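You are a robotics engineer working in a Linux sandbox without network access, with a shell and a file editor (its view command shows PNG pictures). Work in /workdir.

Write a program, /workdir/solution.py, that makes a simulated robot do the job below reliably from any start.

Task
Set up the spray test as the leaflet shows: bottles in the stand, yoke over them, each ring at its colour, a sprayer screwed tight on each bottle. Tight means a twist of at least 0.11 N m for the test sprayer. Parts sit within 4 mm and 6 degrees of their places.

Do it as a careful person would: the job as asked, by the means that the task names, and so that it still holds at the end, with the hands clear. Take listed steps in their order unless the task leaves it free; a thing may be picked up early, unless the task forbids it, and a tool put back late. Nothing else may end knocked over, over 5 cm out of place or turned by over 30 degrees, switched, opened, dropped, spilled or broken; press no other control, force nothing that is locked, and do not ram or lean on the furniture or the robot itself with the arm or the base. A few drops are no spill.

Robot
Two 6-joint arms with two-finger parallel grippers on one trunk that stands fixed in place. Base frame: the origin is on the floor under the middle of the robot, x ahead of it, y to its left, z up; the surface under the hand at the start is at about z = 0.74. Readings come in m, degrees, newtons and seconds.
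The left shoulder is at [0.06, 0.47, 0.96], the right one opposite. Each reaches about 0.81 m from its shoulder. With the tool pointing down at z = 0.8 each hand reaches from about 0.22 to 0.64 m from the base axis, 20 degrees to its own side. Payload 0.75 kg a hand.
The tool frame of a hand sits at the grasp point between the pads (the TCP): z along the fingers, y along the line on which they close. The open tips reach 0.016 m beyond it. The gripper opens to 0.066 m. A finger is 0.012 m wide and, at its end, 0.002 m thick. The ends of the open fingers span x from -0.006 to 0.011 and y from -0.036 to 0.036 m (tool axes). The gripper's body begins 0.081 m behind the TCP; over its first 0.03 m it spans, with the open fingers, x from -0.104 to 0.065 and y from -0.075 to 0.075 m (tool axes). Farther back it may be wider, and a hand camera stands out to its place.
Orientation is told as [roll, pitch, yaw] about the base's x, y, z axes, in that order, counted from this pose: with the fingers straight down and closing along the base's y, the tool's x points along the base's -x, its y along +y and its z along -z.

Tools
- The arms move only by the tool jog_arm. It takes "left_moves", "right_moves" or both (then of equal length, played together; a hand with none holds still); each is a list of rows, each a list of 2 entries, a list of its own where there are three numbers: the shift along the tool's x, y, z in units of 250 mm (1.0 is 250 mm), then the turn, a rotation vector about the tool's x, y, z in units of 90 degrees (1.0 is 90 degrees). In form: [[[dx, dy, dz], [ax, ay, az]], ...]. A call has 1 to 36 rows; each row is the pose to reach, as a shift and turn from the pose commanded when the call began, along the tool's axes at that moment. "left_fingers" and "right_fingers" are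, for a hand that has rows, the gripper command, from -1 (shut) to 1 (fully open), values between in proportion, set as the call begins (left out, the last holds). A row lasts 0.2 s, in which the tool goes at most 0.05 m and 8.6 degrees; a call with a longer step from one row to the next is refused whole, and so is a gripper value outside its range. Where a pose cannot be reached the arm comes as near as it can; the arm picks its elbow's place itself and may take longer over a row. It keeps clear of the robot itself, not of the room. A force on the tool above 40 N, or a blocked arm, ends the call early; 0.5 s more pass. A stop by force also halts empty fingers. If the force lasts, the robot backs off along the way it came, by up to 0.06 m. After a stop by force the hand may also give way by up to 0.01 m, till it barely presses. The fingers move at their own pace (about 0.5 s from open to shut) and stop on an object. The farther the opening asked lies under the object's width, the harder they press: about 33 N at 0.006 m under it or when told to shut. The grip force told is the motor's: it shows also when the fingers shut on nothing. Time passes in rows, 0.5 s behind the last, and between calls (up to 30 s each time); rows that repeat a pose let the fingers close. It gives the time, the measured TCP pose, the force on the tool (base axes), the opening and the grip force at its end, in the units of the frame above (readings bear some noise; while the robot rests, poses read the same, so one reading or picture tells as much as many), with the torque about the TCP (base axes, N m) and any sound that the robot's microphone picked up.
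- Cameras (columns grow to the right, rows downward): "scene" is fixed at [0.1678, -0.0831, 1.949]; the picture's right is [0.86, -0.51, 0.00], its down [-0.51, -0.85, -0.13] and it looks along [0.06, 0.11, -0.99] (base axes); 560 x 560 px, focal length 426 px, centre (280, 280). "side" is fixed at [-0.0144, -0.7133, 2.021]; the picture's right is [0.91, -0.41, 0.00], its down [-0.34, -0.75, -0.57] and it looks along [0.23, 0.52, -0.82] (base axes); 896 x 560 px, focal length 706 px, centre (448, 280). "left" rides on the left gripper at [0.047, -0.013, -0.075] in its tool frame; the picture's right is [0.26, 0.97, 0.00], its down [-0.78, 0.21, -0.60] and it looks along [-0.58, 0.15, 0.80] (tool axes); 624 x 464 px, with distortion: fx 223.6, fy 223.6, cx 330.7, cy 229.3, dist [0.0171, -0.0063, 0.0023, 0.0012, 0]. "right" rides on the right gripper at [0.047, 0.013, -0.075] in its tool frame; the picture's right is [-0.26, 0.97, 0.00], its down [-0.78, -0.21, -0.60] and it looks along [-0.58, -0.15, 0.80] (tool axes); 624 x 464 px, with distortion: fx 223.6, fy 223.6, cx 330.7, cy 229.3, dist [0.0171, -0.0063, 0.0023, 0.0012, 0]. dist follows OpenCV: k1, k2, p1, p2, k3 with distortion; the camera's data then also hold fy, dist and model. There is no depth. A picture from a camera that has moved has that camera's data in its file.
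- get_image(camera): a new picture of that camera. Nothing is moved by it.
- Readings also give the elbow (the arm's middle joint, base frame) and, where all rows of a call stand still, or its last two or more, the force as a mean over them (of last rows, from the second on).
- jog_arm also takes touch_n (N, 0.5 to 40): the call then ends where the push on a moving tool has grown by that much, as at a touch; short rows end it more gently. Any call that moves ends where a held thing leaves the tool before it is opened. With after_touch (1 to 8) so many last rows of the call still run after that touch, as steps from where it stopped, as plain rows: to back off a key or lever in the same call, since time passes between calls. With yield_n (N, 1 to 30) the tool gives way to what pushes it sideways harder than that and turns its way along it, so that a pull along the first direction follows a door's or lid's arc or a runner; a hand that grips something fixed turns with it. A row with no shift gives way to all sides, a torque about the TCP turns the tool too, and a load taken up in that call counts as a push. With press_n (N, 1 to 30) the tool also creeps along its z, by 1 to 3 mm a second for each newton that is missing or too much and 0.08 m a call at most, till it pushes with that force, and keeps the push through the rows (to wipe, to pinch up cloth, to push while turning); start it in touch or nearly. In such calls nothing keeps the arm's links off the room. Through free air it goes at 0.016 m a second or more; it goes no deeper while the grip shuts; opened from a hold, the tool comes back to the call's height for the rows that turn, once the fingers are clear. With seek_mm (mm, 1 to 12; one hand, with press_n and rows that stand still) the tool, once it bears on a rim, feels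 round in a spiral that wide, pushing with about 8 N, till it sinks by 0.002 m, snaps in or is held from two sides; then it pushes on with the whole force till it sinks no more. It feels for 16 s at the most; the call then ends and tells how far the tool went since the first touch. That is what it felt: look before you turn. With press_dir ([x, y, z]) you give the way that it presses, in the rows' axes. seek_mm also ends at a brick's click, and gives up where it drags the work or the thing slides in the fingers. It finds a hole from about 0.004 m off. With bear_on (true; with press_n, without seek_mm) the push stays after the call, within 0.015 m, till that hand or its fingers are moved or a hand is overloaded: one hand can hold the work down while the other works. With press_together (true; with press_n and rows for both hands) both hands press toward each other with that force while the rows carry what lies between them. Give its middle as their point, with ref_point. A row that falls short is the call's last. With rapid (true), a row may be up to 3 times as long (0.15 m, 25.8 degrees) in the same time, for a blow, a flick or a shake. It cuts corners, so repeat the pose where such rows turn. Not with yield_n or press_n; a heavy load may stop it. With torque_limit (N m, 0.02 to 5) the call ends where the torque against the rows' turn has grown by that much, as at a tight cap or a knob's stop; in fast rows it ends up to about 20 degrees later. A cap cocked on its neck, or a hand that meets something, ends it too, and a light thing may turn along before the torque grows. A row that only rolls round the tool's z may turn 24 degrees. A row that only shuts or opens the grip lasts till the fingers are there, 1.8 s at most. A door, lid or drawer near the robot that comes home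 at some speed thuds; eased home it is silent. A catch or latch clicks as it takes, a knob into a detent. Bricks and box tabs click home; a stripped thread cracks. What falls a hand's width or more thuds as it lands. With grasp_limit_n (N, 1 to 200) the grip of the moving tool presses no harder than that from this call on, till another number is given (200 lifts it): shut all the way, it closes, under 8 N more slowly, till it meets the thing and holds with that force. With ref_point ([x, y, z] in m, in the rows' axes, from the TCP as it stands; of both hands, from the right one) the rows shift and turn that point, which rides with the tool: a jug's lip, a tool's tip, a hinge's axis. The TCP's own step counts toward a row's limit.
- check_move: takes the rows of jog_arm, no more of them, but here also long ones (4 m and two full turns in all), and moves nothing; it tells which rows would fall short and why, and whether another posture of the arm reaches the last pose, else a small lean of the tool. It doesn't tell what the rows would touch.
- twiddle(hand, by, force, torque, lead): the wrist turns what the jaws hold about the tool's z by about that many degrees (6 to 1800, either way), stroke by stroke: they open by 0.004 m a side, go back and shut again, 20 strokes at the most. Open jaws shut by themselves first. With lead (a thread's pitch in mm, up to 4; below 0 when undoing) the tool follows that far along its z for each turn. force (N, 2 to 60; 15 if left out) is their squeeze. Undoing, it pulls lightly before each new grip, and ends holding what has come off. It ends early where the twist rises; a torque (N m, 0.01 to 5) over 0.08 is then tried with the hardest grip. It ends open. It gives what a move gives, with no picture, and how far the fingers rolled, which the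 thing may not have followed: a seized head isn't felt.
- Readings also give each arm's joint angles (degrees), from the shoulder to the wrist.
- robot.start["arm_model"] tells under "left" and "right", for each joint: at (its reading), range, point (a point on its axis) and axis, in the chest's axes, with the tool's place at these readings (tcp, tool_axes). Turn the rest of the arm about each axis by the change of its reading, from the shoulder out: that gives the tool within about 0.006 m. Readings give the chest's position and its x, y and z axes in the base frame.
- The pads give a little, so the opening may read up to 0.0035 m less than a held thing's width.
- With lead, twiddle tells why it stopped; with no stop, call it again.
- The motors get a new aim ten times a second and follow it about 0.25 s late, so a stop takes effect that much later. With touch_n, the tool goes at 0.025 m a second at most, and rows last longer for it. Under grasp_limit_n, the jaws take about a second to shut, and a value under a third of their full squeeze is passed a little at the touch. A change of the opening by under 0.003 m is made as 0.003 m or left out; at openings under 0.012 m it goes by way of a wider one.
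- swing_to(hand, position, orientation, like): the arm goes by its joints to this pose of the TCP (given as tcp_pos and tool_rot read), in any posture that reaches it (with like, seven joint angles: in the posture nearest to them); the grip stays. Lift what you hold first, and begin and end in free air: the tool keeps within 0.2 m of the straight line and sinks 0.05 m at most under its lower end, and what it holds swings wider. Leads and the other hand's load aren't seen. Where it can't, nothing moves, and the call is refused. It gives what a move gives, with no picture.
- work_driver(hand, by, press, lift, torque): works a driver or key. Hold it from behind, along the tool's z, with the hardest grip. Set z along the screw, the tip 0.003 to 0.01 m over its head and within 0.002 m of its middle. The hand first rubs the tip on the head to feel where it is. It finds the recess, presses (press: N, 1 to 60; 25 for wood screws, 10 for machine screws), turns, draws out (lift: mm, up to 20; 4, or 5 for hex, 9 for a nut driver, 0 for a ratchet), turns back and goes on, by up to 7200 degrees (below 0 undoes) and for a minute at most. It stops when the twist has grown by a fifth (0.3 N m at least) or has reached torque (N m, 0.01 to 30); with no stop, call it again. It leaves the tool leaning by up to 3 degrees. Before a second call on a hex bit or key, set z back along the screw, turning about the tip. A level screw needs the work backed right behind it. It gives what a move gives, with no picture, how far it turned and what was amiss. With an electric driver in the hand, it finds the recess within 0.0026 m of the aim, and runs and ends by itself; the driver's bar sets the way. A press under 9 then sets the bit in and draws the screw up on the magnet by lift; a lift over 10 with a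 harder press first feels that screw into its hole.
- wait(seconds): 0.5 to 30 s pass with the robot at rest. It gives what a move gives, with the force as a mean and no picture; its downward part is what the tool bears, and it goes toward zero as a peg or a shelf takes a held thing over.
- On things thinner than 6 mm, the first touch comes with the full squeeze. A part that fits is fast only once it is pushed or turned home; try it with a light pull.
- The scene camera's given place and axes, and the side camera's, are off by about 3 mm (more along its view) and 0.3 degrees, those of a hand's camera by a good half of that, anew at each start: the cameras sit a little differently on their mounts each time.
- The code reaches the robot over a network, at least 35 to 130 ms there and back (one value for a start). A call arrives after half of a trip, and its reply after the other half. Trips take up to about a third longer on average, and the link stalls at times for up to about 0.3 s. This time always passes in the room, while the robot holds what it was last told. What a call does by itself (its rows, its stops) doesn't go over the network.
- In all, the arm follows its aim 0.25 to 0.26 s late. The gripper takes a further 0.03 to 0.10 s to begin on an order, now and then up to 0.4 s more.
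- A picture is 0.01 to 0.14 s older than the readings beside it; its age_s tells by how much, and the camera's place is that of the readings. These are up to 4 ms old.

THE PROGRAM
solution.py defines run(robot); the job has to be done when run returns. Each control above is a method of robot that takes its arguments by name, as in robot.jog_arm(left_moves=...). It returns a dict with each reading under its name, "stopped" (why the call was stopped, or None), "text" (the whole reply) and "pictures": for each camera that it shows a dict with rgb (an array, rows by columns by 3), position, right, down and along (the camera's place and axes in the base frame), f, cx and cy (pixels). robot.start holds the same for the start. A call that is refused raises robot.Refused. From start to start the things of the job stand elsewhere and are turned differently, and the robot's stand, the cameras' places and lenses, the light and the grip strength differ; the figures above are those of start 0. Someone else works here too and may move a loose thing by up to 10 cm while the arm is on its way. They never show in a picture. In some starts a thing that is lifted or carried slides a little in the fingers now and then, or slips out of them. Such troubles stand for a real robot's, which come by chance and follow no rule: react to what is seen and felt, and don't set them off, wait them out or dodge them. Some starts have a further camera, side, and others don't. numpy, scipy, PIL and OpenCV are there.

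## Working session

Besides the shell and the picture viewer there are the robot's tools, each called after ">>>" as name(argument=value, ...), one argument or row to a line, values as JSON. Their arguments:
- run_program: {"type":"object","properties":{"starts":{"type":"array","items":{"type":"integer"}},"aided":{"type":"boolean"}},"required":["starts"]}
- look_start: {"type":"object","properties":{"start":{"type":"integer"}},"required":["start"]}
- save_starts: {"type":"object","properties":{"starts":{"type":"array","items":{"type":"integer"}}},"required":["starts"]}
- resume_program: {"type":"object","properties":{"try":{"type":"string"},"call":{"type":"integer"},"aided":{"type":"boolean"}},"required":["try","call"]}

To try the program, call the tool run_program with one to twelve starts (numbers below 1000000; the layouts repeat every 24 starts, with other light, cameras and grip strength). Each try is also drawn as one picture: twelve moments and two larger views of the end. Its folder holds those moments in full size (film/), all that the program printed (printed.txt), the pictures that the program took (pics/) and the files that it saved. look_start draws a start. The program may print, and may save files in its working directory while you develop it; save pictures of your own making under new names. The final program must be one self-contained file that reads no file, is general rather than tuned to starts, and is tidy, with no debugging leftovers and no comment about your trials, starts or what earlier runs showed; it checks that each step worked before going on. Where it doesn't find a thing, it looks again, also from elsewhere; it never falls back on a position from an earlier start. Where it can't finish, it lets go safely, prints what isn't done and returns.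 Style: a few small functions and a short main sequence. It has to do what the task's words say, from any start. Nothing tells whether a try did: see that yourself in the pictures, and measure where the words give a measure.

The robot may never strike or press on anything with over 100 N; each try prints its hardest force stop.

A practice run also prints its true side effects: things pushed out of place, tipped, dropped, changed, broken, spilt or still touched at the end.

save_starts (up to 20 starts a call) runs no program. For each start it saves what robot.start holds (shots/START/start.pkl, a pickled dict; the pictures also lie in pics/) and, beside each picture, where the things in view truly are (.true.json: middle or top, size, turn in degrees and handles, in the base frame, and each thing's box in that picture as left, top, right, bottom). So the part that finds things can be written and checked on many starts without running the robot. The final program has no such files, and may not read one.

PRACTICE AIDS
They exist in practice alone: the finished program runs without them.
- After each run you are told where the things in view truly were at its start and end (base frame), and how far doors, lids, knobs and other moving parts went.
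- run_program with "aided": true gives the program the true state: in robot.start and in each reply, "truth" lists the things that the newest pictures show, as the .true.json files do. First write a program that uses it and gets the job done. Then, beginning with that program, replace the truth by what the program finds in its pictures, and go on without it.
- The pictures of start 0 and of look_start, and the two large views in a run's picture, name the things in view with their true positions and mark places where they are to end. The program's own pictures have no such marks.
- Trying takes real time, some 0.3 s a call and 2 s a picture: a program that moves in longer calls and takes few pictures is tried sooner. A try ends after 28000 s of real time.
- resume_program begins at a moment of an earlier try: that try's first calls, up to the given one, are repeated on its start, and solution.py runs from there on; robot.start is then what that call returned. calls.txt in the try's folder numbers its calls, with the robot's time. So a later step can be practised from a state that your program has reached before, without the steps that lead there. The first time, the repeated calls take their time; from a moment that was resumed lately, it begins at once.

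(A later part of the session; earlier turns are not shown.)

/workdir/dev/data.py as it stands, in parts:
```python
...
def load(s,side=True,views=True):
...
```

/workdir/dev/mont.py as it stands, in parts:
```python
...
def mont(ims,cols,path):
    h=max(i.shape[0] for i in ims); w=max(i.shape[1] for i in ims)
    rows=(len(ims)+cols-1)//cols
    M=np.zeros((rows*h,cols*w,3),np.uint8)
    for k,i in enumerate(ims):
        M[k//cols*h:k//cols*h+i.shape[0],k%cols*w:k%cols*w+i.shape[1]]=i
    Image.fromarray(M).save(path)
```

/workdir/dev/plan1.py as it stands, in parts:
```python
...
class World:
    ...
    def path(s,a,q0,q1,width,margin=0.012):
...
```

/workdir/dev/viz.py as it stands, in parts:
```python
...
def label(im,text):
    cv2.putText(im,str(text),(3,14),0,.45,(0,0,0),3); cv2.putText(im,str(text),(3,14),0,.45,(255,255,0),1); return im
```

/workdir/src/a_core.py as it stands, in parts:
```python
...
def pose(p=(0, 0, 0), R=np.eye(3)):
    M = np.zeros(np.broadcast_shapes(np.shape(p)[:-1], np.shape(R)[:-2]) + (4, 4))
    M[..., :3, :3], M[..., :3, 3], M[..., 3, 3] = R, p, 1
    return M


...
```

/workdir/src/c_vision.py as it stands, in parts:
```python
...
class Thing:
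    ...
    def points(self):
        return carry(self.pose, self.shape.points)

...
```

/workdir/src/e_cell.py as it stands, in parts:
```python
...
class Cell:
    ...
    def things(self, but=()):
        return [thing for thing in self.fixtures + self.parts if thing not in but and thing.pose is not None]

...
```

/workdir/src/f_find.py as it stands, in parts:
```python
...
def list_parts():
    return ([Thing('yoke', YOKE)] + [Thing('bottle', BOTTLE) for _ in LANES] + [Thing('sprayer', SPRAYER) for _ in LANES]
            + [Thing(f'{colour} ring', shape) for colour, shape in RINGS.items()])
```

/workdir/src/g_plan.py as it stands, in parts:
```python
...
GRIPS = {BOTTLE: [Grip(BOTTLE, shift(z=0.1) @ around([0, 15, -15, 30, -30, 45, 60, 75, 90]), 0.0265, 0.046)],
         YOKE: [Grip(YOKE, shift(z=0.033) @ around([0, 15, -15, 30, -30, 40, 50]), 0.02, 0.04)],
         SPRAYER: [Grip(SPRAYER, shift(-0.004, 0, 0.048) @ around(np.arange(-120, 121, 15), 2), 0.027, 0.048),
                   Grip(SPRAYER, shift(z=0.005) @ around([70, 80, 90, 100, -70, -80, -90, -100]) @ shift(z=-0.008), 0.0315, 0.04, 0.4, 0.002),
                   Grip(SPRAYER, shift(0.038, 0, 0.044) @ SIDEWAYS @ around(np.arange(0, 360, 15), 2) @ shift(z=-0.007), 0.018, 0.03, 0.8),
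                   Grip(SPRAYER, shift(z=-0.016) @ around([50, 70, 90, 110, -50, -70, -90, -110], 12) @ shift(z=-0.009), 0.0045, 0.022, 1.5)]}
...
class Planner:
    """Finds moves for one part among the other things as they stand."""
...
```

```bash
cd /workdir; cat src/g_plan.py; cat tmp/p1.py; cat solution.py; cat dev/rec.py dev/fake.py dev/data.py dev/viz.py dev/mont.py
```

```text
from f_find import *


# ---------------------------------------------------------------- ways to hold the parts, and their places

def around(tilts, n=24):
    """Tool poses at the origin that close across the z axis, from all sides and tilted by these degrees from it."""
    yaw, tilt = grid(np.arange(n) * 2 * np.pi / n, rad(tilts))
    return hand_pose((0, 0, 0), yaw, tilt)


class Grip:
    """Tool poses, in a shape's frame, that hold it where it is width wide; those that would brush it are left out."""

    def __init__(self, shape, grasps, width, opening, cost=0.0, brush=0.0):
        self.width, self.opening, self.balls = width, opening, gripper_balls(opening)
        centres = carry(grasps[:, None] @ shift(z=-np.array([0, 0.008, 0.02])), self.balls[:, :3])
        self.grasps = grasps[(cKDTree(shape.points).query(centres)[0] - self.balls[:, 3]).min((1, 2)) > -brush]
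        self.cost = cost


def ring_grasps():
    M = around([0, 10, -10, 20, -20, 30, 38])
    return shift(z=0.0025 - 0.004 * M[:, 2, 2] + 0.0065 * np.abs(M[:, 2, 0])) @ M @ shift(-0.0025, 0, -0.011)


GRIPS = {BOTTLE: [Grip(BOTTLE, shift(z=0.1) @ around([0, 15, -15, 30, -30, 45, 60, 75, 90]), 0.0265, 0.046)],
         YOKE: [Grip(YOKE, shift(z=0.033) @ around([0, 15, -15, 30, -30, 40, 50]), 0.02, 0.04)],
         SPRAYER: [Grip(SPRAYER, shift(-0.004, 0, 0.048) @ around(np.arange(-120, 121, 15), 2), 0.027, 0.048),
                   Grip(SPRAYER, shift(z=0.005) @ around([70, 80, 90, 100, -70, -80, -90, -100]) @ shift(z=-0.008), 0.0315, 0.04, 0.4, 0.002),
                   Grip(SPRAYER, shift(0.038, 0, 0.044) @ SIDEWAYS @ around(np.arange(0, 360, 15), 2) @ shift(z=-0.007), 0.018, 0.03, 0.8),
                   Grip(SPRAYER, shift(z=-0.016) @ around([50, 70, 90, 110, -50, -70, -90, -110], 12) @ shift(z=-0.009), 0.0045, 0.022, 1.5)]}
GRIPS.update({shape: [Grip(shape, ring_grasps(), 0.037, 0.054)] for shape in RINGS.values()})


class Place:
    """Poses, any of which will do for a part, how far above them it is let go, and how deep it has to be lowered."""

    def __init__(self, poses, depth=0.02, drop=0.001):
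        self.poses, self.depth, self.drop = poses.reshape(-1, 4, 4), depth, drop

    def holds(self, part):
        if part.pose is None:
            return False
        miss = gap(self.poses, part.pose)
        turned = lean(part.pose) if len(self.poses) > 4 else norm(miss[:, 3:], axis=1).min()
        return norm(miss[0, :2]) < 0.0035 and -0.007 < miss[0, 2] < 0.003 and turned < rad(5.5)


def seat(cell, shape, lane=None):
    """Where a part of this shape belongs."""
    M = cell.stand.pose @ shift(*np.divide(LANES.get(lane, (0, 0)), 1000))
    height, turns, depth, drop = {BOTTLE: (0.01, 4, 0.032, 0.002), YOKE: (0.0933, 1, 0.039, 0.002),
                                  SPRAYER: (0.116, 24, 0.112, 0.003)}.get(shape, (0.0993, 24, 0.032, 0.002))
    return Place(M @ shift(z=height) @ turn(2, np.arange(turns) * 2 * np.pi / turns), depth, drop)


def free_spots(cell, part, n=260):
    """Poses in which the part would lie on the bare table, clear of the rest and some way from where it is."""
    rests = {BOTTLE: [pose()], SPRAYER: [shift(z=0.017) @ M for M in RESTS[SPRAYER][1:]]}.get(part.shape, [pose()])
    x, y, yaw = rng.uniform((-0.17, -0.5, -np.pi), (0.15, 0.5, np.pi), (8 * n, 3)).T
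    M = cell.stand.pose @ shift(x, y) @ turn(2, yaw) @ np.array(rests)[rng.integers(len(rests), size=8 * n)]
    points = carry(M, thinned(part.shape))
    tree = cKDTree(np.concatenate([thing.points()[:, :2] for thing in cell.things([part])]))
    clear = tree.query(points[..., :2], distance_upper_bound=0.03)[0].min(1) > 0.016
    away = norm(carry(M, [part.shape.middle])[:, 0] - part.middle(), axis=1) > 0.04
    return M[clear & away & cell.over_table(points, 0.012).all(1)][:n]


# ---------------------------------------------------------------- planning a move

BACK = shift(z=-np.array([0.012, 0.026, 0.045]))


def strain(q):
    """Cost of a posture: near the joints' limits or with the forearm rolled far; infinite where there is none."""
    near = (1 - np.minimum(q - LIMITS[:, 0], LIMITS[:, 1] - q) / rad([10, 10, 18, 20, 18, 20])).clip(0).sum(-1)
    return np.nan_to_num(0.8 * near + 0.15 * np.abs(q[..., 3]) + 0.05 * np.abs(q[..., 5]), nan=np.inf)


def slant(M):
    return 0.35 * (np.pi - lean(M))


def passage_costs(room, grip, tools, rise):
    """What it costs to have the open hand in each of these poses, to come there and to rise from there."""
    ways = np.concatenate([tools[:, None], shift(z=[0.004, 0.3 * rise, rise]) @ tools[:, None], tools[:, None] @ BACK], 1)
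    q = room.arm.solve(ways)
    costs, least = slant(tools) + strain(q).max(1), np.full(len(tools), 0.02)
    for k in range(q.shape[1]):
        left = np.flatnonzero(costs < np.inf)
        clear = room.clearance(q[left, k], grip.balls)
        costs[left[clear < 0.0003]] = np.inf
        least[left] = np.minimum(least[left], clear if k else 1)
    return costs + 0.006 / (least.clip(0) + 0.002)


def pick_costs(room, grip, tools):
    return grip.cost + passage_costs(room, grip, tools, 0.03)


def place_costs(room, grip, tools, place):
    return passage_costs(room, grip, shift(z=place.drop) @ tools, place.depth)


class Move:
    """A way to take a part to a place with one arm."""

    def __init__(self, cost=np.inf, part=None, arm=None, grip=None, grasp=None, place=None):
        self.cost, self.part, self.arm, self.grip, self.grasp, self.place = cost, part, arm, grip, grasp, place


def cheapest(moves):
    return min(moves, key=lambda move: move.cost, default=Move())


class Planner:
    """Finds moves for one part among the other things as they stand."""

    def __init__(self, cell, part, ignore=()):
        self.cell, self.part = cell, part
        self.rooms = {arm: cell.room(arm, [part, *ignore], alone=True) for arm in cell.arms}
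        self.picks = []
        for (arm, room), grip in itertools.product(self.rooms.items(), GRIPS[part.shape]):
            costs = pick_costs(room, grip, part.pose @ grip.grasps)
            self.picks += [(arm, grip, grip.grasps[costs < np.inf], costs[costs < np.inf])] * bool((costs < np.inf).any())

    def pairs(self, arm, grip, grasps, place, base, most=150):
        """Costs, added to base, of putting the part down with each grasp (rows) in each of the place's poses (columns)."""
        tools = place.poses @ grasps[:, None]
        rough = base + slant(tools) + strain(arm.solve(tools)) + 0.3 * rng.random(tools.shape[:2])
        order = np.argsort(rough.ravel())[:min(np.isfinite(rough).sum(), 5 * most)]
        costs = np.full(rough.shape, np.inf)
        for batch in np.array_split(order, len(order) // most + 1):
            if len(batch) and np.isfinite(costs).sum() < most // 4:
                costs.flat[batch] = place_costs(self.rooms[arm], grip, tools.reshape(-1, 4, 4)[batch], place)
        return costs + base

    def direct(self, place, extra=0.0):
        """The cheapest move to a place; extra is a cost for each of its poses."""
        moves = []
        for arm, grip, grasps, costs in self.picks:
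            ends = arm.solve(place.poses @ grasps[:, None])
            way = 0.12 * np.nan_to_num(travel(arm.solve(self.part.pose @ grasps)[:, None], ends), nan=np.inf)
            total = self.pairs(arm, grip, grasps, place, costs[:, None] + way + extra)
            i, j = np.unravel_index(total.argmin(), total.shape)
            moves.append(Move(total[i, j], self.part, arm, grip, grasps[i], Place(place.poses[j], place.depth, place.drop)))
        return cheapest(moves)

    def relay(self, place=None):
        """The cheapest move to a free spot, if possible one from which the part can go on to its place."""
        spots = free_spots(self.cell, self.part)
        if not len(spots):
            return Move()
        onward = np.full(len(spots), 9.0)
        for (arm, room), grip in itertools.product(self.rooms.items(), GRIPS[self.part.shape] if place else []):
            usable = grip.grasps[(lean(spots[:20, None] @ grip.grasps) > 2.2).any(0)]
            costs = self.pairs(arm, grip, usable, place, 0.0, 300).min(1) if len(usable) else []
            for k in [k for k in np.argsort(costs)[:24] if costs[k] < np.inf]:
                onward = np.minimum(onward, costs[k] + pick_costs(room, grip, spots @ usable[k]))
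        return self.direct(Place(spots, 0.025, 0.002), onward + 1.5)
import sys; sys.path[:0]=['/workdir/src','/workdir/dev']
from data import *
t=time.time()
from g_plan import *
print('import %.1f'%(time.time()-t),[[len(g.grasps) for g in G] for G in GRIPS.values()])
def desc(m):
    if m.cost==np.inf: return 'NONE'
    a,b=m.part.pose@m.grasp,m.place.poses[0]@m.grasp
    return '%s%d c%.1f t%.0f/%.0f'%(m.arm.side[0].upper(),GRIPS[m.part.shape].index(m.grip),m.cost,180-deg(lean(a)),180-deg(lean(b)))
for s in map(int,sys.argv[1:]):
    cell,truth=load(s,views=False); cell.parts=list_parts(); cell.unseen=[]
    for p,(n,M) in zip(cell.parts,pickle.load(open(f'tmp/parts{s}.pkl','rb'))): p.pose=M
    t=time.time(); print('---',s,cell.stand.pose[:2,3])
    for shape,lanes in [(BOTTLE,['red','blue','yellow','green']),(YOKE,[None])]+[(RINGS[c],[c]) for c in LANES]+[(SPRAYER,['blue','red','green','yellow'])]:
        todo=[p for p in cell.parts if p.shape is shape]; out=[]
        for lane in lanes:
            place=seat(cell,shape,lane)
            for hop in range(3):
                P=[Planner(cell,p) for p in todo]; m=cheapest(p.direct(place) for p in P); d=m.cost<6
                if not d:
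                    r=cheapest(p.relay(place) for p in P)
                    d=m.cost<r.cost; m=m if d else r
                out.append((lane or 'yoke')[0]+('>' if d else '~')+desc(m))
                if m.cost==np.inf: break
                m.part.pose=m.place.poses[0]
                if d: todo.remove(m.part); break
        print(' | '.join(out),end='\n' if shape in (YOKE,SPRAYER,RINGS['yellow']) else ' | ')
    print('%.0fs'%(time.time()-t))
import sys; sys.path[:0]=['/workdir/src','/workdir/dev']
from rec import *
from e_cell import *
def run(robot):
    import builtins; log=open('log.txt','w'); builtins.note=lambda *a:print(*a,file=log,flush=True)
    robot=Rec(robot); t=time.process_time()
    cell=Cell(robot)
    find_fixtures(cell)
    note('stand',cell.stand.pose[:3,3]*1000,deg(heading(cell.stand.pose)))
    for arm in cell.arms:
        calibrate(cell,arm)
        note(arm.side,'errors',deg(arm.errors[:6]),arm.errors[6:9]*1000,deg(arm.errors[9:12]),arm.errors[12:15]*1000,deg(arm.errors[15:]))
        sweep(cell,arm,table_spots(cell,arm))
    cell.overview()
    note('cpu',time.process_time()-t,'calls',robot.n)
    pickle.dump(dict(errors=[a.errors for a in cell.arms],fixed=cell.fixed,tints=cell.tints,fixtures=[f.pose for f in cell.fixtures]),open('cal.pkl','wb'))
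import sys,pickle,time,os; sys.path[:0]=['/workdir/src','/workdir/dev']
import numpy as np, builtins
np.set_printoptions(precision=2,suppress=True,linewidth=190)
builtins.note=lambda *a:print(*a,flush=True)
class Rec:
    """records all calls (pictures kept on disk) """
    def __init__(s,robot): s.r=robot; s.start=robot.start; s.Refused=robot.Refused; s.f=open('calls.pkl','wb'); s.n=0; s.last=robot.start; s.put('start',{},robot.start)
    def put(s,name,kw,r): pickle.dump((name,kw,dict(r)),s.f); s.f.flush()
    def __getattr__(s,name):
        def call(**kw):
            r=getattr(s.r,name)(**kw); s.n+=1; s.put(name,kw,r); s.last=r; return r
        return call
def calls(path):
    with open(path+'/calls.pkl','rb') as f:
        while True:
            try: yield pickle.load(f)
            except EOFError: return
import sys,pickle,time; sys.path[:0]=['/workdir/src','/workdir/dev']
import rec
from viz import *
class Still:
    """robot that only answers get_image from stored pictures"""
    Refused=RuntimeError
    def __init__(s,start,pics): s.start=start; s.pics=pics
    def get_image(s,camera): return {'pictures':{camera:s.pics[camera]}}
from a_core import *
class Kin(Still):
    """ideal kinematic robot"""
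    def __init__(s,start,pics=None):
        s.start=start; s.pics=pics or start['pictures']; s.rows=0; s.calls=0
        s.q={h:rad(np.delete(start[h+'_joint angles'],2)) for h in('left','right')}; s.w={'left':.066,'right':.066}; s.F={'left':np.diag([1,-1,1,1.]),'right':np.eye(4)}
    def M(s,h): return s.F[h]@chain(s.q[h])[6]@s.F[h]
    def set(s,h,M):
        q=posture(s.F[h]@M@s.F[h])
        if np.isnan(q).any(): return False
        s.q[h]=q; return True
    def reply(s,text=''):
        r={'stopped':None,'text':text}; s.calls+=1
        for h in s.q:
            M=s.M(h); r.update({h+'_joint angles':np.insert(deg(s.q[h]),2,0),h+'_gripper_width':s.w[h],h+'_gripper_force':0,h+'_ft_force':[0,0,0],h+'_tcp_pos':M[:3,3],h+'_tool_rot':Rotation.from_matrix((M@DOWN)[:3,:3]).as_euler('xyz',degrees=True)})
        return r
    def swing_to(s,hand,position,orientation,like=None):
        s.set(hand,pose(position,Rotation.from_euler('xyz',orientation,degrees=True).as_matrix())@DOWN); return s.reply()
    def wait(s,seconds): return s.reply()
    def fingers(s,h,w): s.w[h]=w
    def moved(s,h): pass
    def jog_arm(s,**k):
        for h in s.q:
            if h+'_moves' in k:
                if h+'_fingers' in k: s.fingers(h,(k[h+'_fingers']+1)/2*.066)
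                M0=s.M(h); assert 1<=len(k[h+'_moves'])<=36
                for d,a in k[h+'_moves']:
                    s.rows+=1
                    if not s.set(h,M0@nudge(pose(),np.r_[np.array(d)*.25,np.array(a)*np.pi/2])): return s.reply('out of reach')
                    s.moved(h)
        return s.reply()
    def get_image(s,camera):
        p=dict(s.pics[camera])
        if camera in s.q:
            from c_vision import camera_pose
            q=rad(np.delete(s.start[camera+'_joint angles'],2)); M=s.M(camera)@inv(s.F[camera]@chain(q)[6]@s.F[camera])@camera_pose(p)
            p.update(position=M[:3,3],right=M[:3,0],down=M[:3,1],along=M[:3,2])
        return {'pictures':{camera:p}}
import sys,glob; sys.path[:0]=['/workdir/src','/workdir/dev']
from fake import *
from rec import calls
from e_cell import *
def folder(s): return sorted(glob.glob(f'/workdir/runs/02[234]_start{s}'))[-1]
def load(s,side=True,views=True):
    d=folder(s); C=pickle.load(open(d+'/cal.pkl','rb')); it=calls(d); start=next(it)[2]
    r=Kin(start); cell=Cell(r); cell.fixed=C['fixed']; cell.tints=C['tints']
    if not side: cell.fixed.pop('side',None)
    for a,e in zip(cell.arms,C['errors']): a.errors=e
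    cell.fixtures=[Thing(n,sh,p) for (n,sh),p in zip((('stand',STAND),('rack',RACK),('leaflet',LEAFLET)),C['fixtures'])]
    cell.stand,cell.leaflet=cell.fixtures[0],cell.fixtures[2]
    truth={}; cell.robot=Still(start,{})
    for name,kw,rep in it:
        if name=='get_image':
            for t in rep['truth']: truth[t['name'],tuple(np.round(np.array(t['centre'])/.012))]=t
            if views and (kw['camera']!='side' or side): cell.robot.pics=rep['pictures']; cell.picture({'left':cell.arms[0],'right':cell.arms[1]}.get(kw['camera'],kw['camera']))
        else:
            for a in cell.arms: a.read(rep); a.goal=a.q
    cell.robot=r
    # true stand place
    p=cell.stand.pose[:3,3]; true=np.array([.34+.05*round((p[0]-.34)/.05),.03+.05*round((p[1]-.03)/.05),.74])
    cell.to_true=pose(true)@inv(cell.stand.pose)
    return cell,[t for t in truth.values() if t['name']!='leaflet']
CENTRE={'sprayer':(.007,0,-.015),'bottle':(0,0,.057),'yoke':(0,0,.02),'ring':(0,0,.005)}
def compare(cell,thing,truth):
    kind=thing.name.split()[-1]; M=cell.to_true@thing.pose; c=carry(M,CENTRE[kind])
    t=min((t for t in truth if all(w in t['name'] for w in thing.name.split())),key=lambda t:norm(c-t['centre']))
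    return (c-t['centre'])*1000,deg(lean(M))-t['tilt'],t
import sys,pickle; sys.path[:0]=['/workdir/src','/workdir/dev']
from c_vision import *
from mont import mont
np.set_printoptions(precision=2,suppress=True,linewidth=170)
def overlay(v,things,others=(),crop=None,size=400,zoom=1,centre=None,half=None):
    P=[]
    for t in things:
        e=v.edges(t,[o for o in [*things,*others] if o is not t],2000)
        if len(e[0]):
            px,n,_=v.across(t.pose,*e); m,c=v.match(px,n,1); P+=[(p,(c_>.2)&(abs(m_)<.9)) for p,m_,c_ in zip(px,m,c)]
    if centre is not None:
        l=v.local(np.array([centre])); c=v.pixels(l)[0]; h=half*v.f/max(l[0,2],.05); zoom=size/(2*h); o=c-h; sz=(size,size)
    elif crop is None and P:
        A=np.array([p for p,_ in P]); c=(A.min(0)+A.max(0))/2; h=(A.max(0)-A.min(0)).max()/2+8; zoom=size/(2*h); o=c-h; sz=(size,size)
    else: o=np.zeros(2); sz=tuple(int(x*zoom) for x in v.size)
    im=cv2.warpAffine(v.rgb,np.array([[zoom,0,-o[0]*zoom],[0,zoom,-o[1]*zoom]],float),sz,flags=cv2.INTER_CUBIC)
    for p,ok in P: cv2.circle(im,tuple(((p-o)*zoom*16).astype(int).tolist()),12 if zoom>1.5 else 6,(0,255,0) if ok else (255,0,0),-1,cv2.LINE_AA,4)
    return im
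def label(im,text):
    cv2.putText(im,str(text),(3,14),0,.45,(0,0,0),3); cv2.putText(im,str(text),(3,14),0,.45,(255,255,0),1); return im
import sys,pickle,numpy as np,cv2
from PIL import Image
def mont(ims,cols,path):
    h=max(i.shape[0] for i in ims); w=max(i.shape[1] for i in ims)
    rows=(len(ims)+cols-1)//cols
    M=np.zeros((rows*h,cols*w,3),np.uint8)
    for k,i in enumerate(ims):
        M[k//cols*h:k//cols*h+i.shape[0],k%cols*w:k%cols*w+i.shape[1]]=i
    Image.fromarray(M).save(path)
```

```bash
cd /workdir; export OMP_NUM_THREADS=1 OPENBLAS_NUM_THREADS=1; (python3 tmp/p1.py 0 1 2 3 4 5 6 7 8 9 10 11 > tmp/p1a.txt 2>&1 &); python3 tmp/p1.py 12 13 14 15 16 17 18 19 20 21 22 23 > tmp/p1b.txt 2>&1; sleep 15; cat tmp/p1a.txt tmp/p1b.txt | sed -e 's/ c[0-9.]* t/ /g'
```

```text
import 0.3 [[216], [168], [34, 135, 26, 72], [168], [168], [168], [168]]
--- 0 [0.39 0.08]
r>L0 15/15 | b>L0 0/0 | y>L0 0/0 | g>L0 0/0 | y>L0 0/0
b>R0 38/38 | r>L0 10/10 | g>R0 30/30 | y>R0 10/10
b>R0 60/60 | r>R2 6/90 | g~R1 3/0 | g>R1 25/70 | y~R1 9/18 | y>R1 20/70
5s
--- 1 [ 0.39 -0.01]
r>R0 30/30 | b>L0 15/15 | y>L0 15/15 | g>L0 0/0 | y>L0 15/15
b>R0 20/20 | r>R0 0/0 | g>R0 20/20 | y>R0 0/0
b>R0 30/30 | r>R0 15/15 | g>R2 2/90 | y>R1 23/70
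2s
--- 2 [0.34 0.03]
r>L0 15/15 | b>L0 0/0 | y>L0 0/0 | g>L0 15/15 | y>L0 0/0
b>R0 20/20 | r~NONE | g>R0 10/10 | y>R0 10/10
b>R0 45/45 | r>R2 6/90 | g~R1 18/10 | g>R1 25/70 | y~R1 7/10 | y>R2 0/90
6s
--- 3 [ 0.39 -0.02]
r>R0 30/30 | b>L0 15/15 | y>L0 15/15 | g>L0 0/0 | y>L0 15/15
b>R0 30/30 | r>R0 0/0 | g>R0 10/10 | y>R0 10/10
b>R0 30/30 | r>R1 23/70 | g>R2 16/90 | y>R1 14/80
2s
--- 4 [0.44 0.08]
r>L0 15/15 | b>L0 0/0 | y>L0 0/0 | g>L0 0/0 | y>L0 0/0
b>L0 38/38 | r>L0 20/20 | g>R0 38/38 | y~NONE
b~R1 14/0 | b>L1 18/80 | r>R2 44/90 | g~NONE | y~NONE
14s
--- 5 [ 0.49 -0.12]
r>R0 15/15 | b>R0 30/30 | y>L0 60/60 | g>L0 30/30 | y>L0 50/50
b>R0 20/20 | r>R0 10/10 | g>R0 0/0 | y~NONE
b>R0 30/30 | r>R1 44/70 | g>R2 12/90 | y~NONE
4s
--- 6 [ 0.39 -0.02]
r>R0 30/30 | b>L0 15/15 | y>L0 15/15 | g>L0 0/0 | y>L0 15/15
b>R0 20/20 | r>R0 10/10 | g>R0 20/20 | y>R0 0/0
b>R0 30/30 | r>R2 46/90 | g>R2 3/90 | y>R2 8/90
2s
--- 7 [0.44 0.03]
r>L0 30/30 | b>L0 15/15 | y>L0 15/15 | g>L0 0/0 | y>L0 15/15
b>R0 38/38 | r>R0 20/20 | g>R0 30/30 | y>R0 20/20
b>R0 60/60 | r>R1 27/70 | g>R2 3/90 | y>R2 28/90
3s
--- 8 [ 0.39 -0.02]
r>R0 15/15 | b>L0 15/15 | y>L0 15/15 | g>L0 0/0 | y>L0 15/15
b>R0 20/20 | r~L0 10/10 | r>L0 30/30 | g>R0 10/10 | y>R0 0/0
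b~R1 15/15 | b>R2 15/90 | r>R2 37/90 | g>R2 11/90 | y>R2 12/90
9s
--- 9 [0.39 0.03]
r>L0 30/30 | b>L0 0/0 | y>L0 0/0 | g>L0 0/0 | y>L0 0/0
b>R0 30/30 | r>R0 10/10 | g>R0 20/20 | y>R0 10/10
b>R0 45/45 | r>R1 4/80 | g>R1 36/70 | y~NONE
4s
--- 10 [0.39 0.08]
r>L0 15/15 | b>L0 0/0 | y>L0 0/0 | g>L0 0/0 | y>L0 0/0
b>R0 38/38 | r>R0 20/20 | g>R0 30/30 | y>R0 10/10
b>L2 90/90 | r>R0 29/30 | g>R2 3/90 | y>R2 2/90
3s
--- 11 [0.39 0.13]
r>L0 0/0 | b>L0 0/0 | y>L0 0/0 | g>L0 0/0 | y>L0 0/0
b~R0 0/0 | b>L0 0/0 | r>L0 0/0 | g>R0 38/38 | y>R0 20/20
b>L2 89/90 | r>R0 45/45 | g>R1 27/70 | y~R1 2/0 | y>R2 0/90
7s
import 0.3 [[216], [168], [34, 135, 26, 72], [168], [168], [168], [168]]
--- 12 [ 0.39 -0.02]
r>R0 30/30 | b>L0 15/15 | y>L0 15/15 | g>L0 0/0 | y>L0 15/15
b>R0 20/20 | r>R0 0/0 | g>R0 10/10 | y>R0 0/0
b>R0 30/30 | r>R1 26/70 | g>R2 3/90 | y>R1 26/70
2s
--- 13 [0.39 0.03]
r>R0 30/30 | b>L0 0/0 | y>L0 0/0 | g>L0 0/0 | y>L0 0/0
b>R0 30/30 | r>R0 10/10 | g>R0 30/30 | y>R0 0/0
b>R0 45/45 | r>R1 26/80 | g>R2 3/90 | y>R2 17/90
2s
--- 14 [0.34 0.03]
r>L0 15/15 | b>L0 0/0 | y>L0 0/0 | g>L0 0/0 | y>L0 0/0
b~R0 0/0 | b>R0 30/30 | r>R0 10/10 | g>R0 10/10 | y>R0 20/20
b~R2 3/0 | b~R1 10/10 | b~R1 15/15 | r>R1 25/70 | g>R1 27/70 | y~NONE
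17s
--- 15 [0.39 0.08]
r>L0 15/15 | b>L0 0/0 | y>L0 0/0 | g>L0 0/0 | y>L0 0/0
b>R0 38/38 | r>R0 20/20 | g>R0 30/30 | y>R0 10/10
b>R0 60/60 | r>R2 43/90 | g>R2 2/90 | y~NONE
3s
--- 16 [ 0.44 -0.07]
r>R0 45/45 | b>L0 30/30 | y>L0 30/30 | g>L0 15/15 | y>L0 30/30
b>R0 20/20 | r>R0 0/0 | g>R0 10/10 | y>R0 0/0
b>R0 30/30 | r>R2 8/90 | g~R1 3/0 | g>R1 10/80 | y>R1 21/90
5s
--- 17 [0.44 0.12]
r>L0 15/15 | b>L0 0/0 | y>L0 0/0 | g>L0 0/0 | y>L0 0/0
b~R0 0/0 | b>L0 10/10 | r>L0 10/10 | g~R0 0/0 | g>L0 0/0 | y>L0 30/30
b>L0 26/0 | r>R0 60/60 | g>R1 42/70 | y>R2 9/90
6s
--- 18 [0.49 0.08]
r>L0 30/30 | b>L0 15/15 | y>L0 15/15 | g>L0 0/0 | y>L0 15/15
b~R0 10/10 | b>L0 10/10 | r>R0 38/38 | g>R0 38/38 | y>R0 20/20
b~R1 3/0 | b~R3 5/20 | b>L2 45/90 | r>R0 60/60 | g>R1 10/80 | y>R2 13/90
12s
--- 19 [0.4  0.03]
r>L0 15/15 | b>L0 0/0 | y>L0 0/0 | g>L0 0/0 | y>L0 0/0
b>R0 30/30 | r>R0 10/10 | g>R0 20/20 | y>R0 0/0
b>R0 60/60 | r>R1 2/80 | g~R3 12/0 | g>R1 25/70 | y>R1 15/80
6s
--- 20 [ 0.49 -0.02]
r>L0 45/45 | b>L0 30/30 | y>L0 30/30 | g>L0 15/15 | y>L0 30/30
b>R0 38/38 | r>R0 20/20 | g>R0 20/20 | y>R0 0/0
b~R2 3/0 | b~R1 0/0 | b~R2 45/45 | r>R0 30/30 | g>R0 30/30 | y>L1 10/80
16s
--- 21 [0.34 0.13]
r>L0 0/0 | b>L0 0/0 | y>L0 0/0 | g>L0 0/0 | y>L0 0/0
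b~R0 20/20 | b~R0 10/10 | b~R0 0/0 | r>L0 10/10 | g>R0 38/38 | y>R0 10/10
b>R0 60/60 | r>R1 19/70 | g~R2 4/0 | g>L2 0/90 | y~NONE
10s
--- 22 [0.49 0.08]
r>L0 30/30 | b>L0 15/15 | y>L0 15/15 | g>L0 0/0 | y>L0 15/15
b~NONE | r>R0 38/38 | g>R0 38/38 | y>R0 20/20
b>L2 9/90 | r>R2 38/90 | g>R2 16/90 | y~NONE
5s
--- 23 [ 0.44 -0.06]
r>R0 0/0 | b>R0 30/30 | y>L0 30/30 | g>L0 15/15 | y>L0 30/30
b>R0 20/20 | r>R0 0/0 | g>R0 0/0 | y>R0 30/30
b~R1 8/0 | b~R1 0/0 | b~R1 0/0 | r>R2 30/90 | g~R1 14/15 | g>R1 10/80 | y>R1 21/80
20s
```

View /workdir/start0/pics/000_side.png

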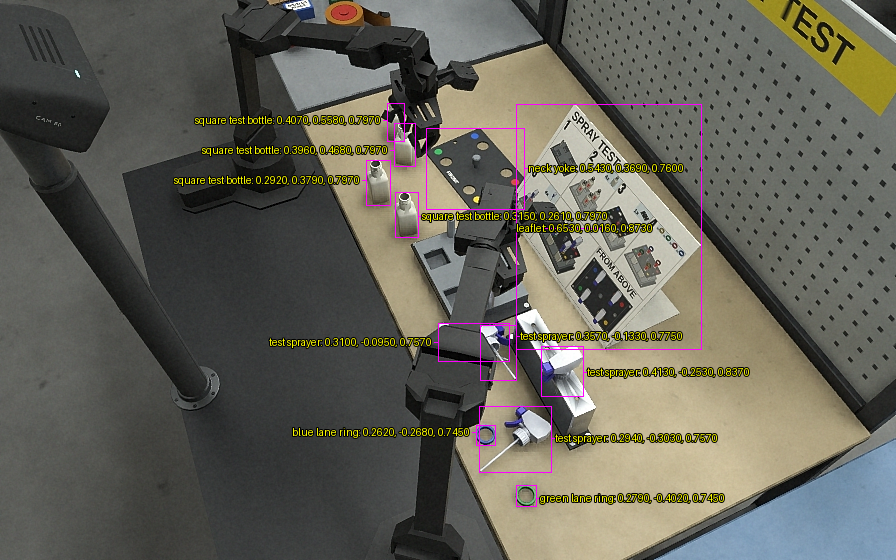

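```bash
cd /workdir; cat > dev/top.py <<'EOF'
import numpy as np,cv2
COL={'purple':(120,60,200),'blue':(40,90,255),'green':(30,170,60),'red':(230,40,40),'yellow':(230,200,0),'pale':(200,200,180),'white':(255,255,255),'grey':(130,130,140),'dark':(50,50,50),'':(90,90,90)}
def top(things,centre,half=.17,size=420,extra=(),labels=True):
    """plan view: x up, y left"""
    im=np.full((size,size,3),(190,160,120),np.uint8); k=size/2/half
    P=np.concatenate([t.points() for t in things]); C=np.concatenate([t.shape.colours for t in things])
    px=lambda p:(int(size/2-(p[1]-centre[1])*k),int(size/2-(p[0]-centre[0])*k))
    for i in np.argsort(P[:,2]):
        f=.6+.4*min(1,(P[i,2]-.74)/.05)
        cv2.circle(im,px(P[i]),max(1,int(.002*k)),tuple(int(c*f) for c in COL[C[i]]),-1)
    for b in extra: cv2.circle(im,px(b),max(1,int(b[3]*k)),(0,255,255),1)
    if labels:
        for i,t in enumerate(things):
            if t.name=='sprayer': cv2.putText(im,'%d z%.0f'%(i,(t.pose[2,3]-.74)*1000),px(t.pose[:3,3]),0,.4,(255,0,0),1)
    return im
EOF
cat > tmp/p2.py <<'EOF'
import sys; sys.path[:0]=['/workdir/src','/workdir/dev']
from data import *
from g_plan import *
from top import top
ims=[]
for s in map(int,sys.argv[1:]):
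    cell,truth=load(s,views=False); cell.parts=list_parts(); cell.unseen=[]
    for p,(n,M) in zip(cell.parts,pickle.load(open(f'tmp/parts{s}.pkl','rb'))): p.pose=M
    im=top(cell.things(),cell.stand.pose[:2,3]+[-.03,-.27],.21)
    out=[]
    for i,p in enumerate(cell.things()):
        if p.shape is SPRAYER or 'ring' in p.name:
            P=Planner(cell,p,[o for o in cell.parts if o.name in('bottle','yoke') or (p.shape is SPRAYER and 'ring' in o.name)])
            out.append('%s:%s'%(p.name[0]+str(i),','.join('%s%d*%d'%(a.side[0],GRIPS[p.shape].index(g),len(c)) for a,g,_,c in P.picks)))
    print(s,' '.join(out)); ims.append(label(im,s))
mont(ims,4,'tmp/p2.png')
EOF
python3 tmp/p2.py 2 4 5 9 14 15 21 22
```

```text
2 s8:r1*3,r2*3,r3*2 s9:r0*17,r1*1,r2*8 s10:r1*5,r2*2,r3*5 s11:r1*2,r3*3 b12:r0*8 r13: g14:r0*42 y15:r0*8
4 s8:r1*26,r2*1,r3*14 s9:r1*5,r2*4,r3*10 s10: s11: b12:l0*2,r0*92 r13:l0*80,r0*128 g14:r0*108 y15:
5 s8:r2*4 s9:r3*7 s10:r1*33,r2*4,r3*11 s11:r0*4,r1*4,r2*20 b12:r0*121 r13:r0*132 g14:r0*105 y15:
9 s8:r1*2 s9:r1*13,r3*1 s10:r0*16,r2*10 s11:r1*4,r3*4 b12:r0*60 r13:l0*27,r0*69 g14:r0*58 y15:r0*24
14 s8:r1*8,r2*1,r3*4 s9: s10:r3*1 s11:r1*1,r3*7 b12:r0*1 r13:r0*16 g14:r0*35 y15:r0*9
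15 s8: s9:r1*1,r2*2,r3*1 s10:r0*17,r1*1,r2*12 s11:r1*1,r2*2 b12:l0*1,r0*33 r13:l0*21,r0*73 g14:r0*79 y15:l0*7,r0*80
21 s8: s9:l2*2,r0*17,r2*6 s10:r1*1,r2*6,r3*2 s11:r1*12,r3*5 b12:r0*7 r13:l0*32,r0*44 g14:r0*15 y15:r0*12
22 s8:r3*1 s9:l2*5,r1*20,r2*3,r3*1 s10:r1*1,r2*4,r3*8 s11: b12: r13:r0*77 g14:r0*139 y15:r0*128
```

View /workdir/tmp/p2.png

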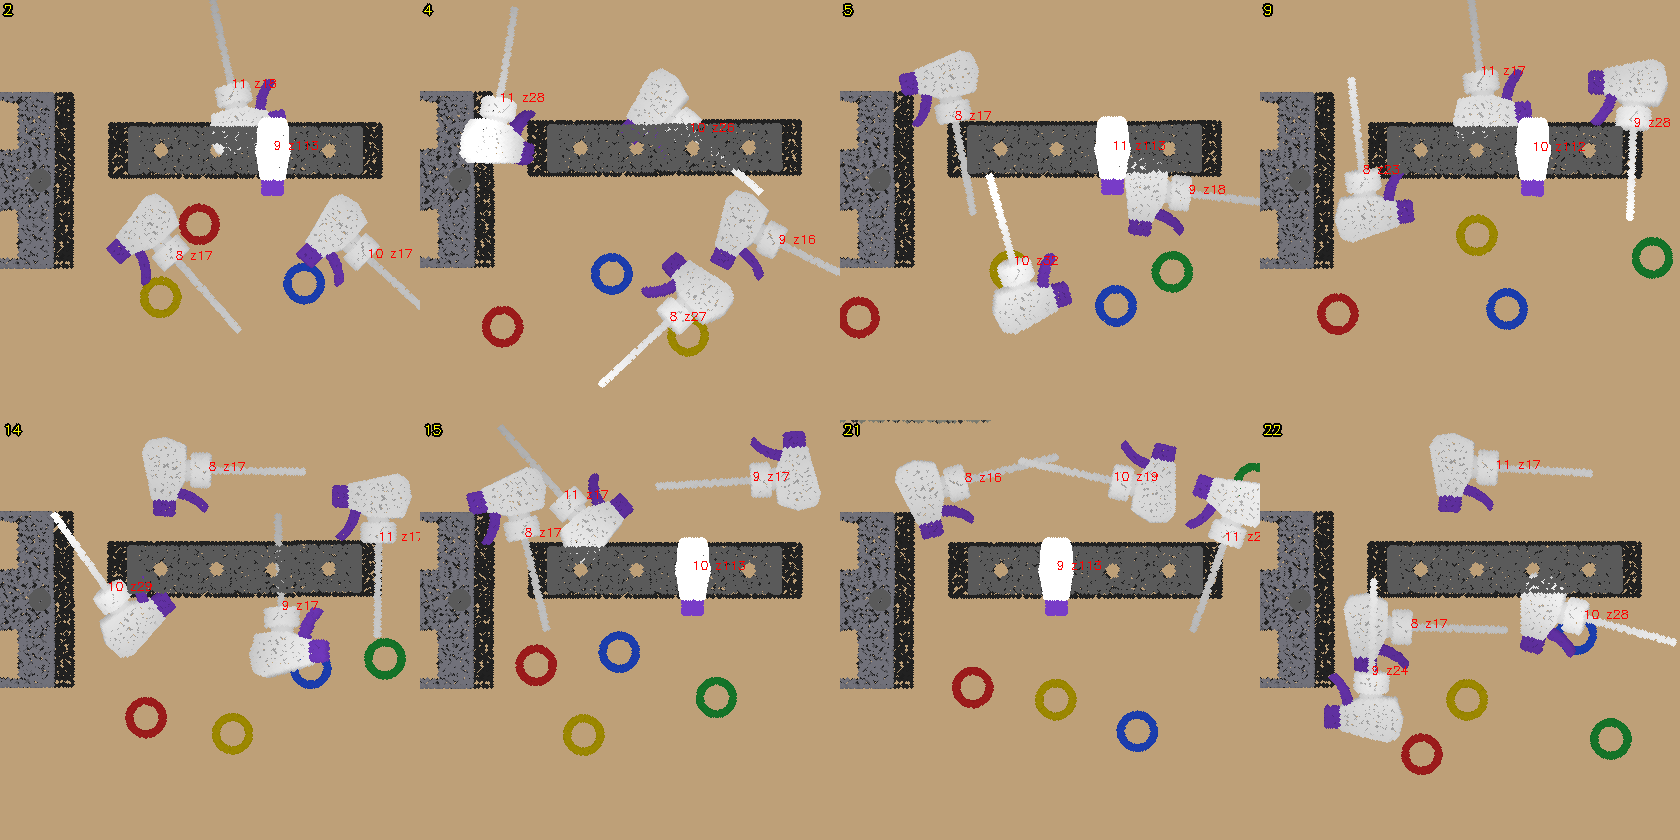

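```bash
cd /workdir; cat dev/exp1.py | head -70; ls runs | tail -40 | tr '\n' ' '; du -sh runs; df -h /workdir | tail -1; grep -n "crank" -r runs/01[5-9]*/solution.py runs/020*/solution.py 2>/dev/null | head; ls runs/024_start23
```

```text
from plan1 import *
def cyl(r,z0,z1,step=0.004):
    a=np.linspace(0,2*np.pi,int(2*np.pi*r/step)+4,endpoint=False); z=np.linspace(z0,z1,int((z1-z0)/step)+2)
    return np.array([(r*np.cos(u),r*np.sin(u),v) for u in a for v in z])
PTS=dict(bottle=np.vstack([boxpts((-.022,-.022,0),(.022,.022,.075)),cyl(.0135,.075,.114)]),
  yoke=np.vstack([boxpts((-.082,-.112,0),(.082,.112,.005)),cyl(.01,.005,.04)]),ring=cyl(.0185,0,.01),
  sprayer=np.vstack([cyl(.016,0,.024),cyl(.002,-.095,0),boxpts((-.03,-.014,.024),(.031,.014,.062)),boxpts((.03,-.009,.003),(.045,.009,.053))]))
S=np.array([.3907,.030,0])
POCK=dict(green=S+[-.054,.054,0],yellow=S+[-.054,-.054,0],blue=S+[.054,.054,0],red=S+[.054,-.054,0])
HOME=rad([0,0,90,0,60,0])
class Exp:
    def __init__(s,robot,start=9):
        s.robot=robot; s.L,s.R=Arm(robot,'left'),Arm(robot,'right'); s.L.truecal(start); s.R.truecal(start)
        s.fixed=[boxpts((.58,-.1,.74),(.8,.35,1.01),.01),boxpts((.304,-.095,.74),(.476,.155,.77))]+[cyl(.009,.77,.845)+[.39,y,0] for y in(.131,-.071)]+[boxpts((.395,-.42,.74),(.445,-.13,.852))]
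        s.fixed+=[boxpts((c[0]-.08,c[1]-.04,.74),(c[0]+.08,c[1]+.04,.79),.01) for c in((.413,-.138),(.512,-.255),(.43,-.395))]
        s.T={}
        for k,(x,y,a) in enumerate(((.261,.228,180),(.298,.303,-94),(.257,.374,176),(.355,.538,-4))): s.T['bottle%d'%k]=shift(x,y,.74)@turn(2,rad(a))
        s.T['yoke']=shift(.445,.327,.74)@turn(2,rad(-6))
        for k,p in dict(blue=(.262,-.277),red=(.256,-.108),green=(.313,-.422),yellow=(.335,-.247)).items(): s.T['ring '+k]=shift(*p,.74)
        s.T['sprayer']=shift(.42,-.303,.852)@turn(2,np.pi)
    def world(s,skip=None):
        return World(s.fixed+[carry(M,PTS[[k for k in PTS if n.startswith(k)][0]]) for n,M in s.T.items() if n!=skip])
    def park(s,a): s.world().go(a,a.solve(hand_pose((0.3,0.5 if a is s.L else -0.5,1.1)),HOME))
    def truth(s,word,near,cam='scene'):
        r=s.robot.get_image(camera=cam); LOG.append(dict(kind='pic',c=cam,p=r['pictures'][cam],q=None,r=r,tag='truth',truth=r['truth']))
        T=[t for t in r['truth'] if word in t['name']]
        if T:
            t=min(T,key=lambda t:norm(np.array(t['centre'])[:2]-near[:2])); print('   truth',t['name'],t['centre'],t['yaw'],t['tilt']); return t
    def choose(s,a,name,goals,z,width,tilts=(0,10,20,30,40,50),yaws=range(0,360,15),up=.04):
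        W=s.world(name); best=None
        for t in tilts:
            for y in yaws:
                for f in(0,np.pi):
                    G=hand_pose((0,0,z),rad(y),rad(t))@turn(2,f); P=s.T[name]@G
                    q=a.solve(P,HOME); qu=a.solve(shift(z=up)@P,HOME)
                    if q is None or qu is None: continue
                    c=W.clear(a,[q,qu],width).min()
                    if c<.0005: continue
                    for g in goals:
                        u=a.solve(g@G,HOME); uu=a.solve(shift(z=up)@g@G,HOME)
                        if u is None or uu is None: continue
                        c2=W.clear(a,[u,uu],width).min()
                        cost=t*.03+.3*np.abs(q-u)[3:].sum()+.3*abs(q[5])+.3*abs(u[5])+abs(q[3])+abs(u[3])-min(c,c2,.01)*200
                        if c2>.0005 and(best is None or cost<best[0]): best=(cost,G,g,t,y,f,c,c2)
        print(name,'grasp',best and best[3:]); return best and best[1:3]
    def rep(s,a,tag): print('  ',tag,'err',a.err(),'F',a.force,'T',a.torque,'w',a.width,a.reply[a.side+'_gripper_force'],[l for l in a.reply['text'].split('\n') if 'sound' in l or 'hear' in l])
    def pick(s,a,name,G,width,up,**kw):
        P=s.T[name]@G; a.grip(width)
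        s.world().go(a,a.solve(P@shift(z=-.05),HOME),.004); a.pic(tag='pre '+name)
        a.line(P@shift(z=-.012)); a.line(P,step=.006,hold=2,relax=1); a.settle(n=2,hold=2,relax=1); s.rep(a,'at')
        a.grip(0,**kw); s.rep(a,'shut'); a.pic(tag='shut '+name)
        a.line(shift(z=.01)@P,step=.005); s.rep(a,'lift'); a.line(shift(z=up)@P); a.pic(tag='held '+name)
    def place(s,a,name,G,goal,width,zs,over=-.003):
        P=goal@G; a.jmove(shift(z=zs[0])@P)
        for z in zs[1:]:
            a.line(shift(z=z)@P,step=.008,hold=2,relax=1); s.rep(a,'z %.3f'%z)
            if z==zs[1]: a.settle(n=3,hold=2,relax=1); a.pic(tag='over '+name)
        a.line(shift(z=over)@P,step=.004,hold=2,learn=0); s.rep(a,'press'); a.goal=a.q.copy()
        a.grip(width); s.rep(a,'open'); a.line(a.tool()@shift(z=-.05)); s.T[name]=goal

    def after_yoke(s):
        for k,col in enumerate(('red','yellow','blue','green')): s.T['bottle%d'%k]=pose(POCK[col]+[0,0,.75])
        s.T['yoke']=pose(S+[0,0,.833])
010_start57 010_start81 010_start9 011_start57 012_start9 013_start9 014_start9 015_start9 016_start9 017_start9 018_start9 019_start9 020_start9 021_start33 021_start9 022_start33 022_start9 023_start0 023_start1 023_start10 023_start11 023_start12 023_start2 023_start3 023_start4 023_start5 023_start6 023_start7 023_start8 024_start13 024_start14 024_start15 024_start16 024_start17 024_start18 024_start19 024_start20 024_start21 024_start22 024_start23 2.4G	runs
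/dev/vda        252G  4.3G   77G   6% /
runs/016_start9/solution.py:30:        def crank(a,z=0): return hand_pose(POCK['yellow']+[.038*np.cos(a),.038*np.sin(a),.856+.040+z],rad(58),rad(25))@shift(z=-.014)
runs/016_start9/solution.py:31:        a=a0+rad(35); R.jmove(crank(a,.04)); R.line(crank(a))
runs/016_start9/solution.py:34:            R.follow([R.solve(crank(a-rad(10 if n>1 else 5)*i)) for i in range(1,n+1)],hold=2,learn=0); a-=rad(10 if n>1 else 5)*n
runs/016_start9/solution.py:37:        R.line(crank(a+rad(25))); R.line(crank(a+rad(25),.05)); tr('end')
runs/017_start9/solution.py:31:        def crank(a,z=0): return hand_pose(POCK['yellow']+[.038*np.cos(a),.038*np.sin(a),.856+.040+z],rad(58),rad(25))@shift(z=-.014)
runs/017_start9/solution.py:32:        a=a0+rad(35); R.jmove(crank(a,.04)); R.line(crank(a))
runs/017_start9/solution.py:35:            R.follow([R.solve(crank(a-rad(10 if n>1 else 5)*i)) for i in range(1,n+1)],hold=2,learn=0); a-=rad(10 if n>1 else 5)*n
runs/017_start9/solution.py:38:        R.line(crank(a+rad(25))); R.line(crank(a+rad(25),.05)); tr('end')
runs/018_start9/solution.py:28:        def crank(a,z=0): return hand_pose(POCK['yellow']+[.038*np.cos(a),.038*np.sin(a),.856+.040+z],rad(58),rad(25))@shift(z=-.014)
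runs/018_start9/solution.py:29:        a=a0+rad(35); R.jmove(crank(a,.04)); R.line(crank(a))
cal.pkl
calls.pkl
calls.txt
film
film.png
log.txt
pics
printed.txt
solution.py
```

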